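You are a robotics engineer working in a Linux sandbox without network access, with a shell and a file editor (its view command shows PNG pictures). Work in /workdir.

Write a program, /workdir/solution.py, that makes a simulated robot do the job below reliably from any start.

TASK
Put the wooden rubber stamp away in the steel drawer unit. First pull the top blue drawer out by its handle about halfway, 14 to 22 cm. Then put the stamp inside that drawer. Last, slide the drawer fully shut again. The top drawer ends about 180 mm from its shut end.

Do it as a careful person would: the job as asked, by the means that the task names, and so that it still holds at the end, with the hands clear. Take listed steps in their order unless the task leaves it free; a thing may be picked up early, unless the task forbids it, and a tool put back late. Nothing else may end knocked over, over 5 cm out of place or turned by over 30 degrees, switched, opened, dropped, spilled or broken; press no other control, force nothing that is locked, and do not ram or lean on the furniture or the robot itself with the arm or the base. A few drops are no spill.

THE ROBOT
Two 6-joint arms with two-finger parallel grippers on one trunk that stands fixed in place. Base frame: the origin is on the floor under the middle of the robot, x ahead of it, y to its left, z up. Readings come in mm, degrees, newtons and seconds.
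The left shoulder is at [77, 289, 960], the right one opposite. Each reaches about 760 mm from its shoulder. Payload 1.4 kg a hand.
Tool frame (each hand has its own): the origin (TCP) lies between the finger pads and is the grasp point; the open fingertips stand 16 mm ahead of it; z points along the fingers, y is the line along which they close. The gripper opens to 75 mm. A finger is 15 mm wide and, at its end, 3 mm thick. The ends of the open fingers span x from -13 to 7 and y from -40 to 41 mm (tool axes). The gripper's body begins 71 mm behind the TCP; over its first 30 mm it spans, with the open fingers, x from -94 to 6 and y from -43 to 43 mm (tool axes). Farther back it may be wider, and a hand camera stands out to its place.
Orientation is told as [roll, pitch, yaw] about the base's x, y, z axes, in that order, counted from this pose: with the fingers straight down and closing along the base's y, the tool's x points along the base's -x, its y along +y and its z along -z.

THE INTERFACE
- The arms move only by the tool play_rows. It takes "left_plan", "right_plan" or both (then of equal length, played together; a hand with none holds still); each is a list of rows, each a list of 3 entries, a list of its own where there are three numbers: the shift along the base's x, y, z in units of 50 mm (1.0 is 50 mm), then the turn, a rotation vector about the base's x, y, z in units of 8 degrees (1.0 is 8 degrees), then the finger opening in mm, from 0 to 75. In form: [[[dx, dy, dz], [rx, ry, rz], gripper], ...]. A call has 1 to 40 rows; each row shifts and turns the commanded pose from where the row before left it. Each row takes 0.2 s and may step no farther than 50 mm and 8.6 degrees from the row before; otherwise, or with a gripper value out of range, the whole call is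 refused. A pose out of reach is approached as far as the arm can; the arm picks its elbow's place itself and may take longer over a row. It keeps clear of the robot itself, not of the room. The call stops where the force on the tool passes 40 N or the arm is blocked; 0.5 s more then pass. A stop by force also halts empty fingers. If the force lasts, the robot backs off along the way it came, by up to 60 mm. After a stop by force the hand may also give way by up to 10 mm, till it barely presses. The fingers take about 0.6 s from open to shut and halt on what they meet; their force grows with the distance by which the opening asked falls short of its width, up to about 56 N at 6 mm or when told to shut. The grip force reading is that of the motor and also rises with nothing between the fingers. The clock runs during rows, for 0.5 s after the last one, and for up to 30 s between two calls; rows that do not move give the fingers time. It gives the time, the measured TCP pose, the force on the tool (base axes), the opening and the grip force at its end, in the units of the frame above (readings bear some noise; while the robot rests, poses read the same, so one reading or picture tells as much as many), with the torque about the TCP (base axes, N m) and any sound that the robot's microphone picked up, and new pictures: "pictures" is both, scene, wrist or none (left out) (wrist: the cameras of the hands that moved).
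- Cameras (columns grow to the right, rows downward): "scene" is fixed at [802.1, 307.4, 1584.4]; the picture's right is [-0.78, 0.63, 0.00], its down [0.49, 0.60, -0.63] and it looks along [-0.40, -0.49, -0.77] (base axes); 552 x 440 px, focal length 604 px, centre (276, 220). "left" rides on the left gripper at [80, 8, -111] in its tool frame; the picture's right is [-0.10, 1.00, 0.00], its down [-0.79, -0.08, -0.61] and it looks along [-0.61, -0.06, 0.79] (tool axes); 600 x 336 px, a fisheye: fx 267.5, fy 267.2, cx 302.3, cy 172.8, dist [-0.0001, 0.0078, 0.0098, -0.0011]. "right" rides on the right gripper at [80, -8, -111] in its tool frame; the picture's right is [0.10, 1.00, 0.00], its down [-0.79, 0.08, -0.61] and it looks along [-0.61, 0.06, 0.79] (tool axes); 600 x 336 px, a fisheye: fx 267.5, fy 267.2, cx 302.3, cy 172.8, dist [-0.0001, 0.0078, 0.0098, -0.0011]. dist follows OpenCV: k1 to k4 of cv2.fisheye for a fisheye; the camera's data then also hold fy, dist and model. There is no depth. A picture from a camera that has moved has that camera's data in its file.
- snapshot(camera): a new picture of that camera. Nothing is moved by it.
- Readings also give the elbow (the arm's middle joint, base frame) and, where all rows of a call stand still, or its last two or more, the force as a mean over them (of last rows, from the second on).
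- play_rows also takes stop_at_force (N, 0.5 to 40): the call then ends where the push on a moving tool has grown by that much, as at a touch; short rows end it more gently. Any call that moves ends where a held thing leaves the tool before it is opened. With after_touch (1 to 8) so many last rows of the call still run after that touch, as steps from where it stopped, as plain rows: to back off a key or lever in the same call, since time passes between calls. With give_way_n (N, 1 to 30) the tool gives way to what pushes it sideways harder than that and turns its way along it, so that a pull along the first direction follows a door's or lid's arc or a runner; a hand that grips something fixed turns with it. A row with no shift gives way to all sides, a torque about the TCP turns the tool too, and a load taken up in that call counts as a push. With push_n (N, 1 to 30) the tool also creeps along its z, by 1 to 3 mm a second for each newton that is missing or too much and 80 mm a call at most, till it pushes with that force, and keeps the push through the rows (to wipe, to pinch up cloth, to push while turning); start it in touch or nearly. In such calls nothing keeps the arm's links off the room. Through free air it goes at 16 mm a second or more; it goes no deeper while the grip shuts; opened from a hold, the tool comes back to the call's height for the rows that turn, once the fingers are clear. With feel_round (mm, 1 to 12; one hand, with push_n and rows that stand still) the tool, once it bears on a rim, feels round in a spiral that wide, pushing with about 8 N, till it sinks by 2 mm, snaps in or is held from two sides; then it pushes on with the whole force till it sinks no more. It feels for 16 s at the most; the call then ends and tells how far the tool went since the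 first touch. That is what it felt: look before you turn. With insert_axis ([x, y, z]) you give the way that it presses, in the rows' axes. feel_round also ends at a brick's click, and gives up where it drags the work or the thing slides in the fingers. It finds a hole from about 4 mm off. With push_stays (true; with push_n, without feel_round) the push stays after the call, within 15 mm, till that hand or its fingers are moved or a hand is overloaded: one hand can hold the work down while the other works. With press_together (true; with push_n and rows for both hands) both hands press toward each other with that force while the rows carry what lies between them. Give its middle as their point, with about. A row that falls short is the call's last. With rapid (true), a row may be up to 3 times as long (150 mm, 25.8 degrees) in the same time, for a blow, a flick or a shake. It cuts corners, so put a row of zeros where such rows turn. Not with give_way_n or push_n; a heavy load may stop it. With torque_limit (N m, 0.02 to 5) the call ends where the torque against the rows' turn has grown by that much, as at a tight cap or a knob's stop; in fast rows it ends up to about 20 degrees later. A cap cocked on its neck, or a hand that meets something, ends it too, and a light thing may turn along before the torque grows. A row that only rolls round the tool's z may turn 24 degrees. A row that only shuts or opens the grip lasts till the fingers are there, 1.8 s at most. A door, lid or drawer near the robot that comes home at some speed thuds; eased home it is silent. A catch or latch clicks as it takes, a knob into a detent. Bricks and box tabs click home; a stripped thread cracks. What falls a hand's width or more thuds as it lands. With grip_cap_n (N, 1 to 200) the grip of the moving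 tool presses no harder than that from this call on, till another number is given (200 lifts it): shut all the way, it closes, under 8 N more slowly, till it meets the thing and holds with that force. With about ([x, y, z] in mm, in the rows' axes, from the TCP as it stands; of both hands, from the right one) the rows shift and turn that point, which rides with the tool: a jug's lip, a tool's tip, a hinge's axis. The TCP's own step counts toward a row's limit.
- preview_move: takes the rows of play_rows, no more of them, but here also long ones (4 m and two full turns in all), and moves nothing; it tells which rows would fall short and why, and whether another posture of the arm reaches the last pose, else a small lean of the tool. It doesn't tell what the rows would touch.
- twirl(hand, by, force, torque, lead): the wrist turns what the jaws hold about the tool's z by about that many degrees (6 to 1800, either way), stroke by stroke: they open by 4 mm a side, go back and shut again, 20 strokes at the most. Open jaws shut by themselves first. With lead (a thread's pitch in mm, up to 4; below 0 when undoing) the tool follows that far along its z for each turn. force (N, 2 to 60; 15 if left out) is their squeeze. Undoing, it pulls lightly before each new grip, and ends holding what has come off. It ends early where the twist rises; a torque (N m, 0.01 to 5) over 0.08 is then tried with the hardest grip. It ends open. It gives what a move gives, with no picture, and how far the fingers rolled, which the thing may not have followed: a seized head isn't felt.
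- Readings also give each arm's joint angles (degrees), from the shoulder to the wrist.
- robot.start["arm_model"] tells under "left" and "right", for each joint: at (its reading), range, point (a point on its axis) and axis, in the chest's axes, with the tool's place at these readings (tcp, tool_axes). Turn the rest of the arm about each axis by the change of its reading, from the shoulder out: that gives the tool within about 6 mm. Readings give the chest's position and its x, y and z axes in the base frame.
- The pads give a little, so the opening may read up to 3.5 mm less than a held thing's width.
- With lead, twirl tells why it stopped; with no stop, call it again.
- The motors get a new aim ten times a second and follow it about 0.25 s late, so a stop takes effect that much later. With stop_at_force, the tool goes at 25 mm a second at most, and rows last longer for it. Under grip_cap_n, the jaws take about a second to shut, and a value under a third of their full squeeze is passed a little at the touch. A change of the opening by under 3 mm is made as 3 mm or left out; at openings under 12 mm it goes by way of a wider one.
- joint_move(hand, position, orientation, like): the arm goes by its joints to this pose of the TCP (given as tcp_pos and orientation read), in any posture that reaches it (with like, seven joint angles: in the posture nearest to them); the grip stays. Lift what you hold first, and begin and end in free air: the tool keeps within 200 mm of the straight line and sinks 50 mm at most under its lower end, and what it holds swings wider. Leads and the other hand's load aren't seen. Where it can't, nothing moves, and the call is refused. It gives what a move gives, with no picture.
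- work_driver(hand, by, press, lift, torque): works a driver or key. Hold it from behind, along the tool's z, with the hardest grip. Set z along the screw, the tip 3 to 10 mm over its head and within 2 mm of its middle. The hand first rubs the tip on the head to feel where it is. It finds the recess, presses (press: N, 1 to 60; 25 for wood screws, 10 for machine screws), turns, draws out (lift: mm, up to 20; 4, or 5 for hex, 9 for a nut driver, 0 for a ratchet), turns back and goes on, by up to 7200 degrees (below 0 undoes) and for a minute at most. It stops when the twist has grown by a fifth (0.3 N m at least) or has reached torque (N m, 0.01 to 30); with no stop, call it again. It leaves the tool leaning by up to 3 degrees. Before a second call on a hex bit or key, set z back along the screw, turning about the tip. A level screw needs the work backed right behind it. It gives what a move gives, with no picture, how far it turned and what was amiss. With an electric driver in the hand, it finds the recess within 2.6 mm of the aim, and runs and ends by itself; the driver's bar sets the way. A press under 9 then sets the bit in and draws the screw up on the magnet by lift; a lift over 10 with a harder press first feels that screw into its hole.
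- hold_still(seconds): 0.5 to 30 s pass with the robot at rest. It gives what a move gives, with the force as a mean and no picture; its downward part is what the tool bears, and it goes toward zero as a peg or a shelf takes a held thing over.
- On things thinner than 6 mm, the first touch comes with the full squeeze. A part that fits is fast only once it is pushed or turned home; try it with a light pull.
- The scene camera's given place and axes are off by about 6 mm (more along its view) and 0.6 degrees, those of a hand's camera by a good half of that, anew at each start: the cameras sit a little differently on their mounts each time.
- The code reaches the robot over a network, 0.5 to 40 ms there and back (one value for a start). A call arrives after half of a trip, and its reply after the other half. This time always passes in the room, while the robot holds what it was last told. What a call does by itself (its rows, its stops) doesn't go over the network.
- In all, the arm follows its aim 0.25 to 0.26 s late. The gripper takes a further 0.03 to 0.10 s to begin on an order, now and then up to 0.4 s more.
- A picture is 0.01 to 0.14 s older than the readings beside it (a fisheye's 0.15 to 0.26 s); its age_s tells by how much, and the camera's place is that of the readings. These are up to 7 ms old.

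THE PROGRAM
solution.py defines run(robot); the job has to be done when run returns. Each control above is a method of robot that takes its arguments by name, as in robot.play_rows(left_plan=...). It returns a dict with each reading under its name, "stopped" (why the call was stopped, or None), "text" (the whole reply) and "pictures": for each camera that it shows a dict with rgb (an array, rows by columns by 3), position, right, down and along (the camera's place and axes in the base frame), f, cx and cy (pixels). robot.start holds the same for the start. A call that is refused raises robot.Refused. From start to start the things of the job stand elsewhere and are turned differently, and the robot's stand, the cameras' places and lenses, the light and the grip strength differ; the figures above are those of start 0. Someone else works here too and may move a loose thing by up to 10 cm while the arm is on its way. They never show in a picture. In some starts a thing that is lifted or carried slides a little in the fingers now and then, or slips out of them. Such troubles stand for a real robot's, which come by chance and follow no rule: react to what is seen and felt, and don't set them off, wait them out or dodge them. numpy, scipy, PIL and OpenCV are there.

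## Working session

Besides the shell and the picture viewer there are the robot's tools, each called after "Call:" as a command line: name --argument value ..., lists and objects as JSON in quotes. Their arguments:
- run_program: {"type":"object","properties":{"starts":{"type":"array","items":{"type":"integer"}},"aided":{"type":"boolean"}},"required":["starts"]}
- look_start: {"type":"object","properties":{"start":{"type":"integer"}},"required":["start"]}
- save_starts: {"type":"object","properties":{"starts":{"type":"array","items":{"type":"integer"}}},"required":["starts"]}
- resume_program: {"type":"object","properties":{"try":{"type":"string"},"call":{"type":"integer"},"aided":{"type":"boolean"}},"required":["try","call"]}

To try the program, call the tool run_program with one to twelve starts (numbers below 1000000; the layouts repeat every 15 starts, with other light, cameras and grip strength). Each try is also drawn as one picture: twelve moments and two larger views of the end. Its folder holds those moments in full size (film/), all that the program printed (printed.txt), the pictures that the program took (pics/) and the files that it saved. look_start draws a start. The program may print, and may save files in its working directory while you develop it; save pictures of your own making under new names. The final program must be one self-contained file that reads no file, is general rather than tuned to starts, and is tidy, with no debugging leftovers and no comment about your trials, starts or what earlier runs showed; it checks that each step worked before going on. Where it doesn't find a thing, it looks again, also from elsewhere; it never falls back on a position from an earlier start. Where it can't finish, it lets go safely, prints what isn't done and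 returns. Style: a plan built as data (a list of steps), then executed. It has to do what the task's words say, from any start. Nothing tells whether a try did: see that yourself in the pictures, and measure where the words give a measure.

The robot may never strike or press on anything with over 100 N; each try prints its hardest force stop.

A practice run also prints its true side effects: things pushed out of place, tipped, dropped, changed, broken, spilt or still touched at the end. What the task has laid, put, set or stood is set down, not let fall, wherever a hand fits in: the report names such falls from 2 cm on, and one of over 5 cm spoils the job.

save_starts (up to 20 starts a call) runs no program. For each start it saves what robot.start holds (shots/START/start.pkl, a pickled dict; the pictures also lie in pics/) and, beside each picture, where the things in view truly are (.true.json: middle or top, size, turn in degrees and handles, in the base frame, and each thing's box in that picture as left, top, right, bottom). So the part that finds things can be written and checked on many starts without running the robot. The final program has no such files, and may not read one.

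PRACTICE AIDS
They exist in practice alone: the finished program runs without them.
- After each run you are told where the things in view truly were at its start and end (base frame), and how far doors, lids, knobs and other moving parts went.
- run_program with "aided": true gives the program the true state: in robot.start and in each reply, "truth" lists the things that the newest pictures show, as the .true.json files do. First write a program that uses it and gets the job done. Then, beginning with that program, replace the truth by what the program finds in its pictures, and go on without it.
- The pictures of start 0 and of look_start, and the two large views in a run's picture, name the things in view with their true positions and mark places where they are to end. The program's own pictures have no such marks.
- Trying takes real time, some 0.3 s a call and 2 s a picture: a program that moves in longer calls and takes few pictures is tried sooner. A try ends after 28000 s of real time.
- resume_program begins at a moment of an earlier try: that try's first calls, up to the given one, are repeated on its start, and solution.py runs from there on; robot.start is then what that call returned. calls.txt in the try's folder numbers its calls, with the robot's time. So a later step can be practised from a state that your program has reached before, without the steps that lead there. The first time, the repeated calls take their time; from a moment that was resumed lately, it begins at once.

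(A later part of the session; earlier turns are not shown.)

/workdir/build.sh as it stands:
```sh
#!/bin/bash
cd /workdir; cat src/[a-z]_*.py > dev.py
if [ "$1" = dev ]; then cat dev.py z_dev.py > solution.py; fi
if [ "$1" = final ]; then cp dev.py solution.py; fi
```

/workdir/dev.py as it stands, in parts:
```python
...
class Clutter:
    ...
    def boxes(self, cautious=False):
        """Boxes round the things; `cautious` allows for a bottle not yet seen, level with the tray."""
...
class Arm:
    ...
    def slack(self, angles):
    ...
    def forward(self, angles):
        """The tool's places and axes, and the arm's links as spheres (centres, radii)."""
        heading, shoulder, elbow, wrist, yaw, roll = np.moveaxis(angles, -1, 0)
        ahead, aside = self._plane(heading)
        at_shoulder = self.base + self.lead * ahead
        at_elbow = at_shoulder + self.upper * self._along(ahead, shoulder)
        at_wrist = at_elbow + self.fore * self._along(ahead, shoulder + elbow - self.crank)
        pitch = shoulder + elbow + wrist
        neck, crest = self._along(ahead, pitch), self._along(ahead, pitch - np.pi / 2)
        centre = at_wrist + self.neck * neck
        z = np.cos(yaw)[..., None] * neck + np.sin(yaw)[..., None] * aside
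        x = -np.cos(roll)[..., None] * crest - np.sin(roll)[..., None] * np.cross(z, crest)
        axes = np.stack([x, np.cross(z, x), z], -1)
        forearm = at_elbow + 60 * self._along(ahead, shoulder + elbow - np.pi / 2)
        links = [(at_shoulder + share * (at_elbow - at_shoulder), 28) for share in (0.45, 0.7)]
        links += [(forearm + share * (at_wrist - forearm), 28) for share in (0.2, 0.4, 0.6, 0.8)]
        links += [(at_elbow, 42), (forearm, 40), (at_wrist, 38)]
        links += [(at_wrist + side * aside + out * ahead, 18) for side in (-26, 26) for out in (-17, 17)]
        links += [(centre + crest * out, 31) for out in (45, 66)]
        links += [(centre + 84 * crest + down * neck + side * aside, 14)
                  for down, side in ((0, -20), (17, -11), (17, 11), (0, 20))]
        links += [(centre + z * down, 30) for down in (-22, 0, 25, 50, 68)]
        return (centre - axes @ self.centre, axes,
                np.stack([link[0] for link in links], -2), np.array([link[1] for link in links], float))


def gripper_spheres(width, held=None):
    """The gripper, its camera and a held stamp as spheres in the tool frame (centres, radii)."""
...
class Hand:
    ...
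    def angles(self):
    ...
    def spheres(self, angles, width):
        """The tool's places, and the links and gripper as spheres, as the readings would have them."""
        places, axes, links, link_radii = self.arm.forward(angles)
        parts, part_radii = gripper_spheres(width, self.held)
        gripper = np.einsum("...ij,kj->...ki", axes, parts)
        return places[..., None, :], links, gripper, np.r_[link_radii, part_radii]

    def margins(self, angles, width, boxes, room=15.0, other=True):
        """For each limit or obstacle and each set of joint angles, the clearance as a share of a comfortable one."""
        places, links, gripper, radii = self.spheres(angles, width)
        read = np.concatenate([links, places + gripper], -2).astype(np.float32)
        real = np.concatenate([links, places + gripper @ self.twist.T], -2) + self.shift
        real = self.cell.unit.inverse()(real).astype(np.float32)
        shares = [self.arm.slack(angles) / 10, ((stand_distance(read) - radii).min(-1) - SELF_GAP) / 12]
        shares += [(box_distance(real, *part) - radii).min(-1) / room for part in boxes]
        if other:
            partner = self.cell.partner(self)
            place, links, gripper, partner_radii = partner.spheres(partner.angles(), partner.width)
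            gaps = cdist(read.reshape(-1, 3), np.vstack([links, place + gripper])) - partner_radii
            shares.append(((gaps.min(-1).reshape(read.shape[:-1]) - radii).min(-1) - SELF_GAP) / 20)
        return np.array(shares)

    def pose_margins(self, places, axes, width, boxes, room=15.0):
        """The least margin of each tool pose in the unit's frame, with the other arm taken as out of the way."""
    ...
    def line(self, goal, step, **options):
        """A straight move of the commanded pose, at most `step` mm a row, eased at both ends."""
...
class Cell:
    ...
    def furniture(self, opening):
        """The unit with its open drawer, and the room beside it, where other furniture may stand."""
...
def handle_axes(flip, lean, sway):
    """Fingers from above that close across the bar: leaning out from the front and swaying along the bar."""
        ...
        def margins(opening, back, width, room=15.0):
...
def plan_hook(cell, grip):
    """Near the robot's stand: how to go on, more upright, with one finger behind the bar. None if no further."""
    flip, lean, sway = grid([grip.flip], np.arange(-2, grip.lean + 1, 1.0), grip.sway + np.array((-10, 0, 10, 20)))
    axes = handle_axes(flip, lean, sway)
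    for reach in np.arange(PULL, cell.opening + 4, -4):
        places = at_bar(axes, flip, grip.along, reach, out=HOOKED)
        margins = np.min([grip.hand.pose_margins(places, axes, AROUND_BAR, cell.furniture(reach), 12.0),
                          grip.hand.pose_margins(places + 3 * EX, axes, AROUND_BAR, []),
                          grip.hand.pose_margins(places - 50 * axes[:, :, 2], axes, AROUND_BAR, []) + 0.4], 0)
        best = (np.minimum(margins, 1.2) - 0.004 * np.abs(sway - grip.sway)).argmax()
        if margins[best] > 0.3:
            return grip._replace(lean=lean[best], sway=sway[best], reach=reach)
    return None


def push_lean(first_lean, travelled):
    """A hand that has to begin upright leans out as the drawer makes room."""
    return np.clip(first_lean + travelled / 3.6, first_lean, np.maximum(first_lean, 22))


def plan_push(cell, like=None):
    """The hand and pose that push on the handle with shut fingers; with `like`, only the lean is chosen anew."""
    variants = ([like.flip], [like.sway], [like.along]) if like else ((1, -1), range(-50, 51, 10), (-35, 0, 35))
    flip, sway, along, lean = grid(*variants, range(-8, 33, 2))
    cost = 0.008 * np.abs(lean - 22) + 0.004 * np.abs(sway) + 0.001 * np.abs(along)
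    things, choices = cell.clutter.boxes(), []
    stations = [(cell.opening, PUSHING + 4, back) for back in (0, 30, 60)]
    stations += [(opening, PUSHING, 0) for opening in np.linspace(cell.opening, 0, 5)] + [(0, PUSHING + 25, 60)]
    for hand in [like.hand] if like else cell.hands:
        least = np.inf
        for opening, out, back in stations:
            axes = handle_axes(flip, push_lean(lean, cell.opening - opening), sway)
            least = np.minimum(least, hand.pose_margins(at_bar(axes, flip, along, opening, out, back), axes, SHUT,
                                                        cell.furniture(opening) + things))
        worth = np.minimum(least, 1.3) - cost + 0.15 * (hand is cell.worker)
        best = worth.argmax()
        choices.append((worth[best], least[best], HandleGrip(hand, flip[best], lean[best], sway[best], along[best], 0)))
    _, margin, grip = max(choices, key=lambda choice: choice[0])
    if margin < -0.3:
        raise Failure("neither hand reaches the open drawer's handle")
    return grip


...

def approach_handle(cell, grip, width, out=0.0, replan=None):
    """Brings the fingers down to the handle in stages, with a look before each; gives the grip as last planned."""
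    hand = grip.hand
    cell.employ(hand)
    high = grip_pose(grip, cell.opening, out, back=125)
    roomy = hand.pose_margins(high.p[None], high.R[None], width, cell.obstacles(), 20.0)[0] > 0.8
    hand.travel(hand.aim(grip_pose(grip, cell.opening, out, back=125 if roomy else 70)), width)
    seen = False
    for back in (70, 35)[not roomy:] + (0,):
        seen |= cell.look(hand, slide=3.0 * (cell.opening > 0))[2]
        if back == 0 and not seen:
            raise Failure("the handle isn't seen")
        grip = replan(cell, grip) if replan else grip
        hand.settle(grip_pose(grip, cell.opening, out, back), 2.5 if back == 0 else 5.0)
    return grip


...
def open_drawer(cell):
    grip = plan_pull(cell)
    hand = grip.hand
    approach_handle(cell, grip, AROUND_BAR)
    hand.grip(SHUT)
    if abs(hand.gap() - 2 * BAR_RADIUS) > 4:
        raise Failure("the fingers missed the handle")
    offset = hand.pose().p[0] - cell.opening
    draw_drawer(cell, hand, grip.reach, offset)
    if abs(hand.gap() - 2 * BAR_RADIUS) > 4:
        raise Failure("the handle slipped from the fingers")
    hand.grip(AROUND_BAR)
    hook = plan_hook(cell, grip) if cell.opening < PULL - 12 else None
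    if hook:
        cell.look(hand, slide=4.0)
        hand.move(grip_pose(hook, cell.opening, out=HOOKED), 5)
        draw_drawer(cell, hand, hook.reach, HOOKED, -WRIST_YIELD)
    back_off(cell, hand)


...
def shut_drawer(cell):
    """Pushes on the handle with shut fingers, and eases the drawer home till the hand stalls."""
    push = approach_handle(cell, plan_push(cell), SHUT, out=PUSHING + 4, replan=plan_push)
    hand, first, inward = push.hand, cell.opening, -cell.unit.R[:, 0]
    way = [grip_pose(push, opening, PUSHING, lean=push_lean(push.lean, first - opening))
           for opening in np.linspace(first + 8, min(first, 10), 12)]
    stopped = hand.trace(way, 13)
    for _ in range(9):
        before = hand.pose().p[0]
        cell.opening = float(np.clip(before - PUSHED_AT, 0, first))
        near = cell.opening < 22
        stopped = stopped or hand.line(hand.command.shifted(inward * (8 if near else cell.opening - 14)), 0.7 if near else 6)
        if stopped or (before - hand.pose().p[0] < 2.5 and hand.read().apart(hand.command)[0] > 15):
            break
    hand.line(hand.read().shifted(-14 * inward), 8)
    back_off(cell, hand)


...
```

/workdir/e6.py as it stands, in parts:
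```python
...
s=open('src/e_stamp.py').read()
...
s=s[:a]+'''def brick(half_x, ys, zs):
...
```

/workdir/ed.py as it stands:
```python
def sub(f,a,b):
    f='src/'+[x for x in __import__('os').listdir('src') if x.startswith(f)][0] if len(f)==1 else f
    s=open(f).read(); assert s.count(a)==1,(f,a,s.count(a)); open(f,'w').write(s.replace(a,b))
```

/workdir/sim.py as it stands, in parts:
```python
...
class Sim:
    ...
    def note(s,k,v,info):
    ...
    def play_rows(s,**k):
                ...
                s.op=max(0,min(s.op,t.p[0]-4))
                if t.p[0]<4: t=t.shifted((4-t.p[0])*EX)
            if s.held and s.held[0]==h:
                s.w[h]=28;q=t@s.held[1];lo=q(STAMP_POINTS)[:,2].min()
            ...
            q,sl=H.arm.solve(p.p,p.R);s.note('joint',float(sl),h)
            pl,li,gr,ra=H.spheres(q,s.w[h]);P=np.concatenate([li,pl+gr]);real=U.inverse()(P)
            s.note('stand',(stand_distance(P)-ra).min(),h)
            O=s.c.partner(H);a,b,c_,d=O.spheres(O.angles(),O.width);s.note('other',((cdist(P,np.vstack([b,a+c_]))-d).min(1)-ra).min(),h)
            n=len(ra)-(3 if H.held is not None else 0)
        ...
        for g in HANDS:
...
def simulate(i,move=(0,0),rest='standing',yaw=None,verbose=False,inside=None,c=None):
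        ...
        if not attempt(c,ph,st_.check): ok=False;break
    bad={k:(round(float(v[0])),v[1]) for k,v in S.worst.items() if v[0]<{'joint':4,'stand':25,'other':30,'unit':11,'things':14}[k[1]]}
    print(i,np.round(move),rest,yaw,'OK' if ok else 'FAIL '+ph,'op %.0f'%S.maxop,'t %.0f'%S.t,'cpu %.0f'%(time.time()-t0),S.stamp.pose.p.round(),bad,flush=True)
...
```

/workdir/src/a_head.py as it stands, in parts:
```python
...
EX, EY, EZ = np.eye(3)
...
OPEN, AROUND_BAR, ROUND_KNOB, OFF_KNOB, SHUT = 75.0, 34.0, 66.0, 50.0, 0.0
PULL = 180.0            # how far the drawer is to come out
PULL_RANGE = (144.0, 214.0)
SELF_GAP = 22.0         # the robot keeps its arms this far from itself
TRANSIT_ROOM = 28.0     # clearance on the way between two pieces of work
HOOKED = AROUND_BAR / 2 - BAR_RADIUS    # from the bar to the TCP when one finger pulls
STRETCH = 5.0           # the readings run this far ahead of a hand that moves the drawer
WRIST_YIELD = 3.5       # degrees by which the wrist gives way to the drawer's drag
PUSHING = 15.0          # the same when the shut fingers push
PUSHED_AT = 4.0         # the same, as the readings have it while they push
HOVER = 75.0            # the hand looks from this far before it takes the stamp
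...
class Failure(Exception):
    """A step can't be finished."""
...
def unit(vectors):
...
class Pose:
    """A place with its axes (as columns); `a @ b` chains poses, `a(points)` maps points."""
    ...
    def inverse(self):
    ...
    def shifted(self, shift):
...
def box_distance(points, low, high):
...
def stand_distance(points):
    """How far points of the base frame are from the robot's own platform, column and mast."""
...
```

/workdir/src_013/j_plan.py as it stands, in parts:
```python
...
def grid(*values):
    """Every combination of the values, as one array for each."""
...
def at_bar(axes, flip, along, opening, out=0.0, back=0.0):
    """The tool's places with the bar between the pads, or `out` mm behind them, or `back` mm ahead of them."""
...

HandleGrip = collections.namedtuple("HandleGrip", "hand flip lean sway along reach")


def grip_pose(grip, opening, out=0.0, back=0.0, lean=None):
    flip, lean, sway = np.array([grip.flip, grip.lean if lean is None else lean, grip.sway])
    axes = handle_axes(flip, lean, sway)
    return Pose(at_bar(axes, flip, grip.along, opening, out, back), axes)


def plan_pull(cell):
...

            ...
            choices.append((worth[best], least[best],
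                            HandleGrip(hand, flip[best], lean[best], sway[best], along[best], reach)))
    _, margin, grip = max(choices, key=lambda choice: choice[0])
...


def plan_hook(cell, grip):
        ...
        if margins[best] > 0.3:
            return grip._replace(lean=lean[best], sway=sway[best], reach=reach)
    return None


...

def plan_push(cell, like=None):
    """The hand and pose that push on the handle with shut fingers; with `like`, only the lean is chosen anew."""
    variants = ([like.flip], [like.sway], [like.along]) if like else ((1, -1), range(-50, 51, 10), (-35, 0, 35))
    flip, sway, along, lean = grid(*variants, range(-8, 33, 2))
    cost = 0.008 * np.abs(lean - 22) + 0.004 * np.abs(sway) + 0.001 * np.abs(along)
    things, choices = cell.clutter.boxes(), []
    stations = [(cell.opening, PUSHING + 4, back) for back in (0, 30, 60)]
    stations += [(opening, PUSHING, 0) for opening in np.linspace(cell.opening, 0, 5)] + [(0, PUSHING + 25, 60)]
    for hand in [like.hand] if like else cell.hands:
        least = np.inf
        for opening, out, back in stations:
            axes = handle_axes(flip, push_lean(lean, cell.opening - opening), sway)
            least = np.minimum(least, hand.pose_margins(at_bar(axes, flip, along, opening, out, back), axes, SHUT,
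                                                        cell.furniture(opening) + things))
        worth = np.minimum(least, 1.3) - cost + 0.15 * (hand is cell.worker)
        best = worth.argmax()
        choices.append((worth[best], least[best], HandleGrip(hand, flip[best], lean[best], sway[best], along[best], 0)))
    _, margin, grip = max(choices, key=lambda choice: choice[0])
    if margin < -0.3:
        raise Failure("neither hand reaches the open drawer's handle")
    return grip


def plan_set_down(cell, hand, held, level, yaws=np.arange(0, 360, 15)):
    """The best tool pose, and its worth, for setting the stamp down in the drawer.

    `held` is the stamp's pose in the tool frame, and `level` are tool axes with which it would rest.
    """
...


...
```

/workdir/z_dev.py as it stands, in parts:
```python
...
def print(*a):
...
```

```bash
cd /workdir && sed -n 1,200p runs/013_start66/trace.txt | cut -c1-230 | sed -n '18,42p;88,125p'
```

```text
16 l t30.8 at [ -3.6   1.1 628.9] lag [-0.9  1.7  3. ] 0.5d F [0.4 0.4 1. ] w 11.2 op None  
17 l t33.1 at [ 71.2   3.4 629.1] lag [-16.1   4.    3.2] 2.9d F [-5.7 -0.7  0.1] w 11.2 op None  
18 l t34.2 at [ 91.4   3.3 629.3] lag [-16.    3.9   3.4] 3.2d F [-4.8 -0.4 -0.2] w 11.2 op None  
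19 l t35.4 at [ 90.    2.6 629.7] lag [-1.4 -0.7  0.4] 0.4d F [ 0.   0.3 -0.4] w 11.2 op None  
20 l t36.5 at [ 90.    2.5 629.7] lag [-1.4 -0.8  0.4] 0.4d F [-0.2  0.9 -0.8] w 34.3 op None  
  plan_hook ['left', -1.0, 0.0, 0.0, 0.0, 164.0] 0.1s
21 l t37.3 at [ 90.    2.6 629.7] lag [-1.4 -0.7  0.4] 0.4d F [-0.1  0.1 -0.6] w 34.3 op None  
  LOOK 22 True n34 s0.40 m0.45 op 92.9 true None shift [-2.6 -8.4 -1.6] twist [2.7 2.6 2.4] 1.1s
23 l t40.1 at [ 99.7   1.5 632.2] lag [-4.2  1.5  3.2] 1.5d F [ 1.8 -1.7  3.1] w 34.3 op None  
24 l t42.0 at [154.    3.9 628.5] lag [-21.    3.9  -0.5] 4.5d F [-5.9 -0.2 -1.6] w 34.6 op None  
25 l t43.1 at [173.    3.7 628.3] lag [-19.6   3.7  -0.7] 4.4d F [-5.1  1.2 -2.4] w 34.6 op None out of reach ["left hand out of reach, approached as far as the arm can: row 3 (row 3: the arm would meet the robot's body; short by 
26 l t44.5 at [171.2   3.7 627.9] lag [-1.8  0.  -0.4] 0.5d F [ 0.8 -1.8  0.9] w 34.3 op None  
27 l t46.2 at [170.7   2.1 678.8] lag [-1.7 -1.3 -2.8] 0.3d F [-0.7  2.2 -2.8] w 34.3 op None  
  plan_view ['left', (array([ 85.8, -86.6, 840. ]), 'z', [0.0, 0.0, -1.0], 'x', [0.5, -0.87, 0.0])] 0.0s
  route 4.3s
28 l t54.8 at [ 89.7 -86.2 841.2] lag [3.9 0.4 1.2] 0.5d F [ 2.4 -0.5  0.5] w 34.3 op None  
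29 l t55.5 at [ 89.7 -86.1 841.2] lag [3.9 0.5 1.2] 0.6d F [ 2.8 -1.2 -0.4] w 34.3 op None  
  LOOK 30 True n98 s0.77 m0.54 op 167.0 true None shift [ 8.9 -3.9 -4.1] twist [2.6 4.7 2.9] 1.2s
  STAMP scene (array([-101.2,  126.9,  781.4]), 'standing', False, 0.9, 1.0) true None 0.5s
  plan_pick ['right', ('z', [-0.24, 0.14, -0.96], 'x', [0.5, 0.87, 0.0])] 1.6s
  route 0.0s
32 l t62.7 at [  86.7 -366.  1010.2] lag [ 0.5 -0.4 -4.5] 0.8d F [-1.6 -0.2 -1.9] w 34.3 op None  
  route 0.0s
33 r t67.1 at [-82.7 120.8 877.8] lag [0.3 1.  6.1] 0.7d F [1.  1.6 0.3] w 66.0 op None  
34 r t67.8 at [-82.8 120.9 877.6] lag [0.2 1.1 5.9] 0.7d F [ 3.9  3.3 -0.7] w 66.0 op None  
71 r t107.8 at [ 23.4 122.5 611.7] lag [-0.7 -0.1  0.7] 0.0d F [0.8 2.1 0.5] w 50.2 op None  
72 r t111.4 at [ 25.  126.6 797.9] lag [ 1.6  4.1 -7.1] 1.0d F [-1.8 -1.1 -2.8] w 50.2 op None  
73 r t112.1 at [ 24.9 126.5 797.8] lag [ 1.5  4.  -7.2] 1.0d F [ 0.2  0.5 -2. ] w 50.2 op None  
  LOOK 74 True n66 s0.71 m0.70 op 167.0 true None shift [ 0.3 14.2  4.7] twist [ 2.5  0.5 -1.7] 0.6s
  STAMP right (array([ 19.1, 123.2, 583.6]), 'standing', True, 0.92, 1.0) true None 0.3s
  plan_push ['left', -1.0, -2.0, 0.0, 0.0, 0] 0.6s
  route 0.0s
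75 r t118.2 at [  77.7  541.8 1020.8] lag [-0.9  0.3 -2.6] 0.7d F [ 1.7 -2.3 -3.3] w 50.2 op None  
  route 3.4s
76 l t126.6 at [183.2  -0.2 703.4] lag [-0.5 -0.2  3.7] 0.7d F [ 0.1 -2.7  1.4] w 0.0 op None  
77 l t127.3 at [183.2   0.1 703.2] lag [-0.5  0.1  3.5] 0.7d F [ 0.2 -0.8  1.5] w 0.0 op None  
  LOOK 78 True n82 s0.72 m0.72 op 168.7 true None shift [ 2.9 -2.9 -4.5] twist [-0.   3.1  4.2] 1.1s
  plan_push ['left', -1.0, -6.0, 0.0, 0.0, 0] 0.0s
79 l t130.0 at [185.3  -0.1 665.2] lag [0.7 0.1 2.9] 0.4d F [ 0.4 -0.6  3.9] w 0.0 op None  
80 l t130.7 at [185.3  -0.1 664.9] lag [0.7 0.1 2.6] 0.4d F [ 1.  -1.1  1.6] w 0.0 op None  
  LOOK 81 False n56 s0.65 m0.65 op 168.7 true None shift [ 2.9 -2.9 -4.5] twist [-0.   3.1  4.2] 1.7s
  plan_push ['left', -1.0, -6.0, 0.0, 0.0, 0] 0.0s
82 l t133.9 at [187.9  -2.  631.1] lag [ 0.7 -1.9  2.7] 0.3d F [ 1.1 -3.1  3.7] w 0.0 op None  
83 l t137.5 at [ 37.4  -0.3 622.3] lag [14.6 -0.3 -1.3] 2.4d F [ 5.9 -0.9  3.8] w 0.0 op None  
84 l t139.2 at [ 19.7  -0.5 622.3] lag [16.4 -0.5 -1.3] 2.8d F [ 6.3 -1.   4.6] w 0.0 op None  
85 l t142.5 at [ 12.8  -0.5 622. ] lag [17.5 -0.5 -1.6] 3.0d F [ 7.1 -0.5  4.7] w 0.0 op None  
86 l t145.8 at [  8.6  -0.7 622.1] lag [21.3 -0.7 -1.5] 3.8d F [ 7.6 -0.7  6.7] w 0.0 op None  ['heard: thud']
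87 l t149.2 at [  8.4  -1.1 622. ] lag [29.1 -1.1 -1.6] 5.5d F [ 9.1 -0.8  7.5] w 0.0 op None  
88 l t151.3 at [ 22.8  -3.7 617.8] lag [ 0.4 -2.5 -4.2] 0.7d F [-3.8  2.1 -3.3] w 0.0 op None  
89 l t153.0 at [ 37.7  -4.4 669.7] lag [-1.2 -1.5 -4.5] 0.4d F [-2.2  0.7 -2.9] w 0.0 op None  
90 l t153.7 at [ 37.8  -4.4 669.7] lag [-1.1 -1.5 -4.5] 0.4d F [-2.6  1.8 -3.3] w 0.0 op None  
  LOOK 91 True n114 s0.63 m0.76 op -2.0 true None shift [-3.8 -5.8 -1.2] twist [2.4 0.9 3.3] 1.4s
  route 3.1s
92 l t163.2 at [  72.6 -367.7 1013.3] lag [-0.9 -0.2 -4.3] 0.6d F [-0.3  0.5 -1.7] w 0.0 op None  
PRINT The stamp is in the top drawer, and the drawer is shut.
```

```bash
cd /workdir && export OMP_NUM_THREADS=1; python - <<'E'
from ed import sub
sub('g','''[(at_wrist + side * aside + out * ahead, 18) for side in (-26, 26) for out in (-17, 17)]''','''[(at_wrist + side * aside + out * ahead, 14) for side in (-24, 24) for out in (-20, 20)]''')
sub('a','''SELF_GAP = 22.0         # the robot keeps its arms this far from itself
''','''STAND_GAP, ARM_GAP = 6.0, 22.0          # the least distance of an arm from the stand, and from the other arm
''')
sub('a','''WRIST_YIELD = 3.5       # degrees by which the wrist gives way to the drawer's drag
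''','''WRIST_YIELD = 3.5       # degrees by which the wrist gives way to the drawer's drag
STALL_YIELD = 6.0       # the same at the shut drawer
''')
sub('h','''        """The tool's places, and the links and gripper as spheres, as the readings would have them."""
        places, axes, links, link_radii = self.arm.forward(angles)
        parts, part_radii = gripper_spheres(width, self.held)
        gripper = np.einsum("...ij,kj->...ki", axes, parts)
        return places[..., None, :], links, gripper, np.r_[link_radii, part_radii]
''','''        """The centres of the arm's spheres as the readings would have them, their real centres, and their radii."""
        places, axes, links, link_radii = self.arm.forward(angles)
        parts, part_radii = gripper_spheres(width, self.held)
        levers = np.concatenate([links - places[..., None, :], np.einsum("...ij,kj->...ki", axes, parts)], -2)
        read = places[..., None, :] + levers
        levers *= 220 / np.maximum(np.linalg.norm(levers, axis=-1, keepdims=True), 220)   # the twist arises in the wrist
        real = read + self.shift + levers @ (self.twist - np.eye(3)).T
        return read.astype(np.float32), real.astype(np.float32), np.r_[link_radii, part_radii]
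''')
sub('h','''        places, links, gripper, radii = self.spheres(angles, width)
        read = np.concatenate([links, places + gripper], -2).astype(np.float32)
        real = np.concatenate([links, places + gripper @ self.twist.T], -2) + self.shift
        real = self.cell.unit.inverse()(real).astype(np.float32)
        shares = [self.arm.slack(angles) / 10, ((stand_distance(read) - radii).min(-1) - SELF_GAP) / 12]
        shares += [(box_distance(real, *part) - radii).min(-1) / room for part in boxes]
        if other:
            partner = self.cell.partner(self)
            place, links, gripper, partner_radii = partner.spheres(partner.angles(), partner.width)
            gaps = cdist(read.reshape(-1, 3), np.vstack([links, place + gripper])) - partner_radii
            shares.append(((gaps.min(-1).reshape(read.shape[:-1]) - radii).min(-1) - SELF_GAP) / 20)
''','''        read, real, radii = self.spheres(angles, width)
        stand = np.minimum(stand_distance(read), stand_distance(real))
        shares = [self.arm.slack(angles) / 10, ((stand - radii).min(-1) - STAND_GAP) / 12]
        real = self.cell.unit.inverse()(real).astype(np.float32)
        shares += [(box_distance(real, *part) - radii).min(-1) / room for part in boxes]
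        if other:
            partner = self.cell.partner(self)
            centres, _, partner_radii = partner.spheres(partner.angles(), partner.width)
            gaps = cdist(read.reshape(-1, 3), centres) - partner_radii
            shares.append(((gaps.min(-1).reshape(read.shape[:-1]) - radii).min(-1) - ARM_GAP) / 20)
''')
sub('j','''        if margins[best] > 0.3:
''','''        if margins[best] > np.interp(reach, (PULL - 24, PULL - 4), (0.1, 0.7)):
''')
sub('j','''    stations = [(cell.opening, PUSHING + 4, back) for back in (0, 30, 60)]
    stations += [(opening, PUSHING, 0) for opening in np.linspace(cell.opening, 0, 5)] + [(0, PUSHING + 25, 60)]
''','''    stations = [(cell.opening, PUSHING + 4, back, 0) for back in (0, 30, 60)]
    stations += [(opening, PUSHING, 0, 0) for opening in np.linspace(cell.opening, 0, 5)]
    stations += [(0, PUSHED_AT, -4, STALL_YIELD), (0, PUSHING + 25, 60, 0)]
''')
sub('j','''        for opening, out, back in stations:
            axes = handle_axes(flip, push_lean(lean, cell.opening - opening), sway)
''','''        for opening, out, back, yielded in stations:
            axes = handle_axes(flip, push_lean(lean, cell.opening - opening) - yielded, sway)
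''')
sub('j','np.maximum(first_lean, 22))','np.maximum(first_lean, 26))')
sub('j','cost = 0.008 * np.abs(lean - 22)','cost = 0.008 * np.abs(lean - 24)')
sub('k','''    hand.line(hand.read().shifted(-14 * inward), 8)
''','''    hand.line(Pose(hand.read().p - 14 * inward + 5 * EZ, hand.command.R), 8)
''')
sub('sim.py','''pl,li,gr,ra=H.spheres(q,s.w[h]);P=np.concatenate([li,pl+gr]);real''','''P,_,ra=H.spheres(q,s.w[h]);real''')
sub('sim.py','''a,b,c_,d=O.spheres(O.angles(),O.width);s.note('other',((cdist(P,np.vstack([b,a+c_]))-d)''','''a,_,d=O.spheres(O.angles(),O.width);s.note('other',((cdist(P,a)-d)''')
sub('sim.py',"'stand':25","'stand':15")
E
./build.sh dev; (python sim.py 0 1 2 3 4 5 6 7 > o1.txt 2>&1 &) ; python sim.py 8 9 10 11 12 13 14; sleep 20; cat o1.txt
```

```text
8 [0 0] standing None OK op 179 t 101 cpu 21 [ 43. 130. 607.] {('shut', 'stand'): (13, 'right')}
9 [0 0] standing None OK op 179 t 98 cpu 25 [ 43. 130. 607.] {}
10 [0 0] standing None OK op 179 t 95 cpu 20 [ 43. 130. 607.] {('shut', 'stand'): (11, 'right')}
11 [0 0] standing None OK op 179 t 91 cpu 18 [ 43. -70. 607.] {}
12 [0 0] standing None OK op 179 t 103 cpu 11 [ 27. 130. 607.] {('open', 'unit'): (9, (2, 42, [-2.0, 1.0, 630.0])), ('shut', 'unit'): (10, (2, 33, [185.0, -34.0, 627.0]))}
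13 [0 0] standing None OK op 181 t 93 cpu 26 [ 28. 130. 607.] {('open', 'unit'): (11, (2, 32, [-1.0, 0.0, 629.0]))}
14 [0 0] standing None OK op 179 t 95 cpu 17 [ 59. 120. 607.] {}
0 [0 0] standing None OK op 179 t 98 cpu 25 [ 43. 130. 607.] {('open', 'stand'): (14, 'left'), ('shut', 'stand'): (15, 'right')}
1 [0 0] standing None OK op 180 t 96 cpu 24 [ 44. 120. 607.] {('open', 'unit'): (9, (2, 29, [115.0, -0.0, 628.0])), ('shut', 'unit'): (8, (2, 47, [186.0, 0.0, 627.0]))}
2 [0 0] standing None OK op 179 t 97 cpu 21 [ 43. 130. 607.] {('shut', 'stand'): (15, 'left')}
3 [0 0] standing None OK op 179 t 95 cpu 19 [ 43. 130. 607.] {('shut', 'stand'): (13, 'right')}
4 [0 0] standing None OK op 179 t 90 cpu 12 [  43. -130.  607.] {}
5 [0 0] standing None OK op 179 t 97 cpu 8 [ 43. 130. 607.] {}
6 [0 0] standing None OK op 160 t 97 cpu 23 [ 34. 140. 607.] {('open', 'unit'): (4, (2, 33, [175.0, 2.0, 643.0])), ('shut', 'stand'): (7, 'right'), ('shut', 'unit'): (-1, (2, 45, [165.0, 0.0, 629.0]))}
7 [0 0] standing None OK op 179 t 95 cpu 16 [ 43. 130. 607.] {}
```

```bash
cd /workdir && export OMP_NUM_THREADS=1; python - <<'E'
from ed import sub
sub('j','''HandleGrip = collections.namedtuple("HandleGrip", "hand flip lean sway along reach")


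def grip_pose(grip, opening, out=0.0, back=0.0, lean=None):
    flip, lean, sway = np.array([grip.flip, grip.lean if lean is None else lean, grip.sway])
    axes = handle_axes(flip, lean, sway)
    return Pose(at_bar(axes, flip, grip.along, opening, out, back), axes)
''','''HandleGrip = collections.namedtuple("HandleGrip", "hand flip lean sway along out reach")


def grip_pose(grip, opening, back=0.0):
    flip, lean, sway = np.array([grip.flip, grip.lean, grip.sway])
    axes = handle_axes(flip, lean, sway)
    return Pose(at_bar(axes, flip, grip.along, opening, grip.out, back), axes)
''')
sub('j','sway[best], along[best], reach)))','sway[best], along[best], 0.0, reach)))')
sub('j','grip._replace(lean=lean[best], sway=sway[best], reach=reach)','grip._replace(lean=lean[best], sway=sway[best], out=HOOKED, reach=reach)')
s=open('src/j_plan.py').read();a=s.index('def plan_push');b=s.index('def plan_set_down')
s=s[:a]+'''def plan_push(cell, like=None):
    """The hand and pose from which shut fingers push on the handle; with `like`, only the lean is chosen anew."""
    variants = ([like.flip], [like.sway], [like.along]) if like else ((1, -1), range(-50, 51, 10), (-35, 0, 35))
    flip, sway, along, lean = grid(*variants, range(-14, 33, 2))
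    cost = 0.008 * np.abs(lean - 24) + 0.004 * np.abs(sway) + 0.001 * np.abs(along)
    stand_off = PUSHING + 4 + 1.1 * np.maximum(-lean, 0)
    things, choices = cell.clutter.boxes(), []
    for hand in [like.hand] if like else cell.hands:
        def margins(opening, out, back=0, yielded=0, gives=0):
            axes = handle_axes(flip, push_lean(lean, cell.opening - opening) - yielded, sway)
            return hand.pose_margins(at_bar(axes, flip, along, opening, out, back), axes, SHUT,
                                     cell.furniture(max(opening - gives, 0)) + things)

        least = np.min([margins(cell.opening, stand_off, back) for back in (0, 30, 60)]
                       + [margins(opening, PUSHING, gives=12) for opening in np.linspace(cell.opening, 0, 5)]
                       + [margins(0, PUSHED_AT, -4, STALL_YIELD), margins(0, PUSHING + 25, 60)], 0)
        worth = np.minimum(least, 1.3) - cost + 0.15 * (hand is cell.worker)
        best = worth.argmax()
        choices.append((worth[best], least[best],
                        HandleGrip(hand, flip[best], lean[best], sway[best], along[best], stand_off[best], 0.0)))
    _, margin, grip = max(choices, key=lambda choice: choice[0])
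    if margin < -0.3:
        raise Failure("neither hand reaches the open drawer's handle")
    return grip


'''+s[b:]
open('src/j_plan.py','w').write(s)
sub('k','def approach_handle(cell, grip, width, out=0.0, replan=None):','def approach_handle(cell, grip, width, replan=None):')
sub('k','high = grip_pose(grip, cell.opening, out, back=125)','high = grip_pose(grip, cell.opening, back=125)')
sub('k','grip_pose(grip, cell.opening, out, back=125 if roomy else 70)','high if roomy else grip_pose(grip, cell.opening, back=70)')
sub('k','grip_pose(grip, cell.opening, out, back), 2.5','grip_pose(grip, cell.opening, back), 2.5')
sub('k','grip_pose(hook, cell.opening, out=HOOKED)','grip_pose(hook, cell.opening)')
sub('k','SHUT, out=PUSHING + 4, replan=plan_push)','SHUT, replan=plan_push)')
sub('k','''    way = [grip_pose(push, opening, PUSHING, lean=push_lean(push.lean, first - opening))
           for opening in np.linspace(first + 8, min(first, 10), 12)]
''','''    way = [grip_pose(push._replace(out=PUSHING, lean=push_lean(push.lean, first - opening)), opening)
           for opening in np.linspace(first + 8, min(first, 10), 12)]
''')
E
./build.sh dev; (python sim.py 6 1 13 12 > o1.txt 2>&1 &) ; python sim4.py 180 387 280 -200 0 | tail -5;  python sim.py 10 8 0; sleep 5; cat o1.txt; cat sim4.py sim3.py
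```

```text
plan_push ('left', [1.0, -6.0, 0.0, 0.0, 25.6, 0.0])
plan_push ('left', [1.0, 22.0, 0.0, 0.0, 19.0, 0.0])
plan_push ('left', [1.0, 22.0, 0.0, 0.0, 19.0, 0.0])
plan_push ('left', [1.0, 22.0, 0.0, 0.0, 19.0, 0.0])
x [0 0] standing 30 OK op 160 t 89 cpu 35 [ 23. 130. 607.] {('open', 'stand'): (13, 'left'), ('open', 'unit'): (5, (2, 39, [101.0, -1.0, 629.0]))}
10 [0 0] standing None OK op 179 t 95 cpu 18 [ 43. 130. 607.] {('shut', 'stand'): (11, 'right')}
8 [0 0] standing None OK op 179 t 101 cpu 15 [ 43. 130. 607.] {}
0 [0 0] standing None OK op 179 t 99 cpu 19 [ 43. 130. 607.] {('open', 'stand'): (14, 'left')}
6 [0 0] standing None OK op 160 t 98 cpu 22 [ 34. 140. 607.] {('open', 'unit'): (4, (2, 33, [175.0, 2.0, 643.0])), ('shut', 'stand'): (11, 'right'), ('shut', 'unit'): (-6, (2, 49, [160.0, 0.0, 629.0]))}
1 [0 0] standing None OK op 180 t 96 cpu 21 [ 44. 120. 607.] {('open', 'unit'): (9, (2, 29, [115.0, -0.0, 628.0])), ('shut', 'unit'): (6, (2, 49, [186.0, 1.0, 627.0]))}
13 [0 0] standing None OK op 181 t 94 cpu 27 [ 28. 130. 607.] {('open', 'unit'): (11, (2, 32, [-1.0, 0.0, 629.0]))}
12 [0 0] standing None OK op 179 t 103 cpu 11 [ 27. 130. 607.] {('open', 'unit'): (9, (2, 42, [-2.0, 1.0, 630.0])), ('shut', 'unit'): (10, (2, 33, [185.0, -34.0, 627.0]))}
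from sim import *
yaw,u,v,su,sv=map(float,sys.argv[1:6])
R=turn_deg(EZ,yaw);U=Pose(-R@(u,v,0),R);p=np.array([su,sv,807])
c,T=cell_for(0);c.unit=U;c.stamp=c.stamp._replace(pose=Pose(p,np.eye(3)))
tu=min(p[0]-200,-327);tv=60;bu=tu-10
B=[box((tu-110,tu+110),(tv-110,tv+110),(745,817)),box((bu-65,bu+65),(tv-225,tv-125),(745,1020))]
c.clutter.boxes=lambda cautious=False:list(B)
def wrap(n):
    f=getattr(dev,n)
    def g(*a,**k):
        r=f(*a,**k);print(n,r and (r.hand.name,[float(x) for x in r[1:]]));return r
    setattr(dev,n,g)
for n in('plan_pull','plan_hook','plan_push'):wrap(n)
S=simulate('x',yaw=30,c=c)
if len(sys.argv)>6:
    for l in S.log:
        if l[0] in sys.argv[6:]:print(l)
from sim import *
rng=np.random.default_rng(int(sys.argv[1]))
for n in range(int(sys.argv[2])):
    yaw=int(rng.choice([90,135,180,225,270,135,180]))
    if yaw==180: u,v=rng.choice([387,437,487]),rng.choice([-170,-120,-70,-20,30,80,130,180])
    elif yaw in(135,225): u,v=rng.choice([237,287,337,387]),rng.choice([180,230,280,330,380])
    else: u,v=rng.choice([187,237,287,337]),rng.choice([230,280,330,380])
    if yaw>180: v=-v
    R=turn_deg(EZ,yaw);U=Pose(-R@(u,v,0),R)
    for _ in range(200):
        p=np.array([rng.uniform(-300,-65),rng.uniform(-170,170),807]);b=U(p)
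        if min(np.hypot(b[0]-77,b[1]-289),np.hypot(b[0]-77,b[1]+289))<585: break
    else: continue
    c,T=cell_for(0);c.unit=U;c.stamp=c.stamp._replace(pose=Pose(p,np.eye(3)))
    tu=min(p[0]-rng.uniform(160,260),-327);tv=rng.uniform(0,130);bu=tu-10
    B=[box((tu-110,tu+110),(tv-110,tv+110),(745,817)),box((bu-65,bu+65),(tv-225,tv-125),(745,1020))]
    c.clutter.boxes=lambda cautious=False:list(B)
    try: simulate(f'yaw{yaw} u{u} v{v} st{p[:2].round()}',yaw=int(rng.integers(360)),c=c)
    except Exception as e:
        import traceback;print(yaw,u,v,traceback.format_exc()[-600:])
```

```bash
cd /workdir && for r in 012_start30 012_start33 012_start39 012_start31 012_start32 012_start34; do echo == $r; grep -E "^[0-9]+ [lr] .* w (0\.[0-9]|-0\.[0-9]) " runs/$r/trace.txt | awk '{print}' | grep -vE "op 1[0-9][0-9]\." | cut -c1-170; done
```

```text
== 012_start30
80 l t134.1 at [ 43.2 -32.9 620.4] lag [20.4  1.6 -3.3] 3.8d F [9.  0.7 5.4] w 0.0 op 28.0  
81 l t136.0 at [ 15.2 -33.1 620.4] lag [17.6  1.4 -3.3] 3.7d F [8.1 0.5 4.5] w 0.0 op -0.0  ['heard: thud']
82 l t139.4 at [ 14.8 -32.9 619.2] lag [25.1  1.5 -4.5] 5.5d F [ 8.5 -1.2  6.4] w 0.0 op -0.0  
83 l t141.3 at [ 33.5 -32.7 612.7] lag [ 4.7  0.3 -6.5] 0.8d F [-4.7 -0.7 -5.8] w 0.0 op -0.0  
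84 l t143.1 at [ 52.9 -41.7 665.4] lag [ 2.7  2.4 -6.2] 0.3d F [-3.  -0.1 -3.9] w 0.0 op -0.0  
85 l t143.8 at [ 52.9 -41.7 665.4] lag [ 2.7  2.4 -6.2] 0.3d F [-3.  -0.1 -2.8] w 0.0 op -0.0  
87 l t150.6 at [ 439.7 -309.5 1012.5] lag [-1.9  0.5 -1.8] 0.3d F [-2.3 -4.4  2.5] w 0.0 op -0.0  
== 012_start33
80 l t130.3 at [ 37.5 -32.7 620.3] lag [14.7  1.8 -3.3] 3.3d F [8.3 0.1 4.6] w 0.0 op 29.8  
81 l t132.1 at [ 20.1 -32.7 620.2] lag [16.8  1.8 -3.4] 3.4d F [6.9 0.1 4.2] w 0.0 op 12.5  
82 l t135.4 at [ 11.5 -33.  619.9] lag [16.1  1.5 -3.7] 3.6d F [ 3.3 -0.9  1.8] w 0.0 op 3.8  
83 l t138.7 at [  7.6 -32.9 619.8] lag [20.3  1.6 -3.8] 4.8d F [10.1 -0.8  6.5] w 0.0 op -0.0  ['heard: thud']
84 l t142.0 at [  8.4 -32.9 618.9] lag [29.1  1.6 -4.7] 7.0d F [11.7 -0.2  8.6] w 0.0 op -0.0  
85 l t144.3 at [ 25.7 -32.7 612.4] lag [ 3.3  0.2 -6.5] 0.7d F [3.7 2.4 0.2] w 0.0 op -0.0  
86 l t146.1 at [ 41.  -43.6 666.7] lag [-0.2  0.7 -5.9] 0.4d F [-2.3 -0.4 -2.6] w 0.0 op -0.0  
87 l t146.8 at [ 41.1 -43.8 666.5] lag [-0.1  0.5 -6.1] 0.4d F [-1.9 -0.1 -2.6] w 0.0 op -0.0  
89 l t153.4 at [ 430.3 -307.4 1021.5] lag [-4.4 -3.8  0.5] 0.6d F [-2.3 -2.6  1.8] w 0.0 op -0.0  
== 012_start39
78 l t125.1 at [ 44.5 -29.8 618.3] lag [21.7  5.2 -5.3] 4.4d F [9.3 1.2 6.1] w 0.0 op 38.2  
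79 l t127.0 at [ 18.7 -30.4 618.3] lag [22.4  4.6 -5.3] 4.4d F [7.2 0.9 4.2] w 0.0 op 12.7  
80 l t130.3 at [ 10.5 -29.9 618.5] lag [22.2  5.1 -5.1] 4.6d F [7.2 1.2 4.4] w 0.0 op 4.4  
81 l t133.6 at [  6.1 -29.9 618.5] lag [25.8  5.1 -5.1] 5.6d F [9.1 1.5 6. ] w 0.0 op -0.0  ['heard: thud']
82 l t136.9 at [  6.2 -29.6 617.6] lag [33.9  5.4 -6. ] 7.8d F [11.1  1.2  8.7] w 0.0 op -0.0  
83 l t139.1 at [ 20.9 -26.8 611.5] lag [ 0.6  2.8 -6.1] 0.6d F [-3.2 -0.4 -3.5] w 0.0 op -0.0  
84 l t140.8 at [ 34.9 -27.6 669.6] lag [-1.9  1.7 -5.2] 0.3d F [-4.9 -1.5 -4.3] w 0.0 op -0.0  
85 l t141.5 at [ 35.3 -27.4 670. ] lag [-1.5  1.9 -4.8] 0.3d F [-2.  -0.6 -2.8] w 0.0 op -0.0  
87 l t147.4 at [ 379.7 -200.2 1016.5] lag [-2.7  0.2 -5.3] 1.1d F [-0.8 -0.9 -1.4] w 0.0 op -0.0  
== 012_start31
75 r t120.5 at [ 36.4  -0.9 624.5] lag [13.7 -0.9  0.9] 2.6d F [7.1 3.5 3.3] w 0.0 op 27.5  
76 r t122.0 at [ 18.4  -0.8 624.5] lag [14.1 -0.8  0.9] 2.6d F [7.1 4.4 3.1] w 0.0 op 9.7  
77 r t125.3 at [ 10.6  -1.  624.5] lag [14.3 -1.   0.9] 3.0d F [5.1 0.7 3.1] w 0.0 op 2.1  
78 r t128.6 at [  8.3  -0.9 624.3] lag [20.  -0.9  0.7] 4.2d F [10.6  4.7  6.9] w 0.0 op -0.0  
79 r t130.6 at [ 20.1   4.6 616.5] lag [-2.3  5.5 -7.8] 0.8d F [-3.9 -4.8 -3.7] w 0.0 op -0.0  
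80 r t132.2 at [ 34.8   5.3 667.9] lag [-3.9  3.  -6.2] 0.4d F [-5.1 -4.7 -3.4] w 0.0 op -0.0  
81 r t133.0 at [ 34.9   5.4 667.7] lag [-3.8  3.1 -6.4] 0.4d F [-3.4 -4.2 -2.8] w 0.0 op -0.0  
83 r t142.5 at [ 119.6  475.2 1022.8] lag [-6.8  3.  -0.1] 0.4d F [-2.1  1.6  0.8] w 0.0 op -0.0  
== 012_start32
76 r t122.6 at [ 42.7  31.  620.8] lag [19.9 -4.  -2.8] 3.9d F [ 6.7 -0.1  4.1] w 0.0 op 37.1  
77 r t124.5 at [ 18.4  31.  620.9] lag [20.3 -4.  -2.7] 4.0d F [7.4 0.  5. ] w 0.0 op 12.9  
78 r t127.8 at [ 10.2  31.2 620.7] lag [20.1 -3.8 -2.9] 4.1d F [ 7.8 -0.1  5.4] w 0.0 op 5.0  
79 r t131.2 at [  5.7  31.2 620.8] lag [23.6 -3.8 -2.8] 5.1d F [ 9.9 -1.3  6.5] w 0.0 op -0.0  
80 r t134.5 at [  6.   30.6 619.9] lag [31.9 -4.4 -3.7] 6.9d F [11.5 -0.1  8.5] w 0.0 op -0.0  
81 r t136.6 at [ 22.7  27.8 614.3] lag [ 2.8 -2.9 -5.6] 0.9d F [-2.7  0.8 -3.1] w 0.0 op -0.0  
82 r t138.3 at [ 36.9  28.7 669. ] lag [-1.5 -1.6 -5. ] 0.3d F [-3.7  1.4 -2.8] w 0.0 op -0.0  
83 r t139.0 at [ 37.   28.7 669. ] lag [-1.4 -1.7 -5. ] 0.3d F [-2.6 -0.1 -3.1] w 0.0 op -0.0  
85 r t145.1 at [ 375.4  216.3 1019.4] lag [-2.8  0.2 -4.5] 0.7d F [-0.8  2.6 -0.7] w 0.0 op -0.0  
== 012_start34
68 r t109.5 at [ 38.3 -32.6 618.1] lag [15.5  2.4 -5.5] 3.0d F [2.8 1.7 0.1] w 0.0 op 22.7  
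69 r t111.2 at [ 19.1 -32.7 617.9] lag [16.5  2.3 -5.7] 3.3d F [ 4.7  0.1 -3.1] w 0.0 op 3.6  
70 r t114.5 at [ 15.1 -32.8 617.8] lag [20.5  2.2 -5.8] 3.7d F [ 7.9  0.1 -3.8] w 0.0 op -0.0  
71 r t117.8 at [ 15.4 -33.  618. ] lag [28.8  2.  -5.6] 5.7d F [10.8  1.  -1.5] w 0.0 op -0.0  
72 r t120.0 at [ 29.3 -36.4 620.7] lag [-0.1 -3.4  2.7] 0.4d F [ 0.1 -1.  -0.1] w 0.0 op -0.0  
73 r t121.7 at [ 43.  -36.5 671.5] lag [-1.8  0.3 -2.8] 0.3d F [ 0.7 -2.7 -2.5] w 0.0 op -0.0  
74 r t122.4 at [ 42.9 -35.9 671.7] lag [-1.9  0.9 -2.6] 0.4d F [-0.8 -1.4 -2.6] w 0.0 op -0.0  
76 r t130.9 at [-200.5  -31.1 1022.5] lag [ 1.2 -1.7 -5.6] 0.9d F [-0.  -2.5 -1. ] w 0.0 op -0.0  
```

```bash
cd /workdir && export OMP_NUM_THREADS=1; python - <<'E'
from ed import sub
sub('k','''        near = cell.opening < 22
        stopped = stopped or hand.line(hand.command.shifted(inward * (8 if near else cell.opening - 14)), 0.7 if near else 6)
''','''        length, step = (8, 0.7) if cell.opening < 26 else (cell.opening - 19, 6)
        stopped = stopped or hand.line(hand.command.shifted(inward * length), step)
''')
E
./build.sh dev; python -c "
for l in (6,6,6,13,1,14,0,8,12,10,11,2): pass
import random
random.seed(5)
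print([ (lambda n:n-n%15+l)(random.randrange(1000,999000)) for l in (6,6,6,13,1,14,0,8,12,10,11,2)])"
```

```text
[654156, 268851, 778821, 376963, 834811, 724994, 989220, 883388, 776847, 684700, 968126, 556787]
```

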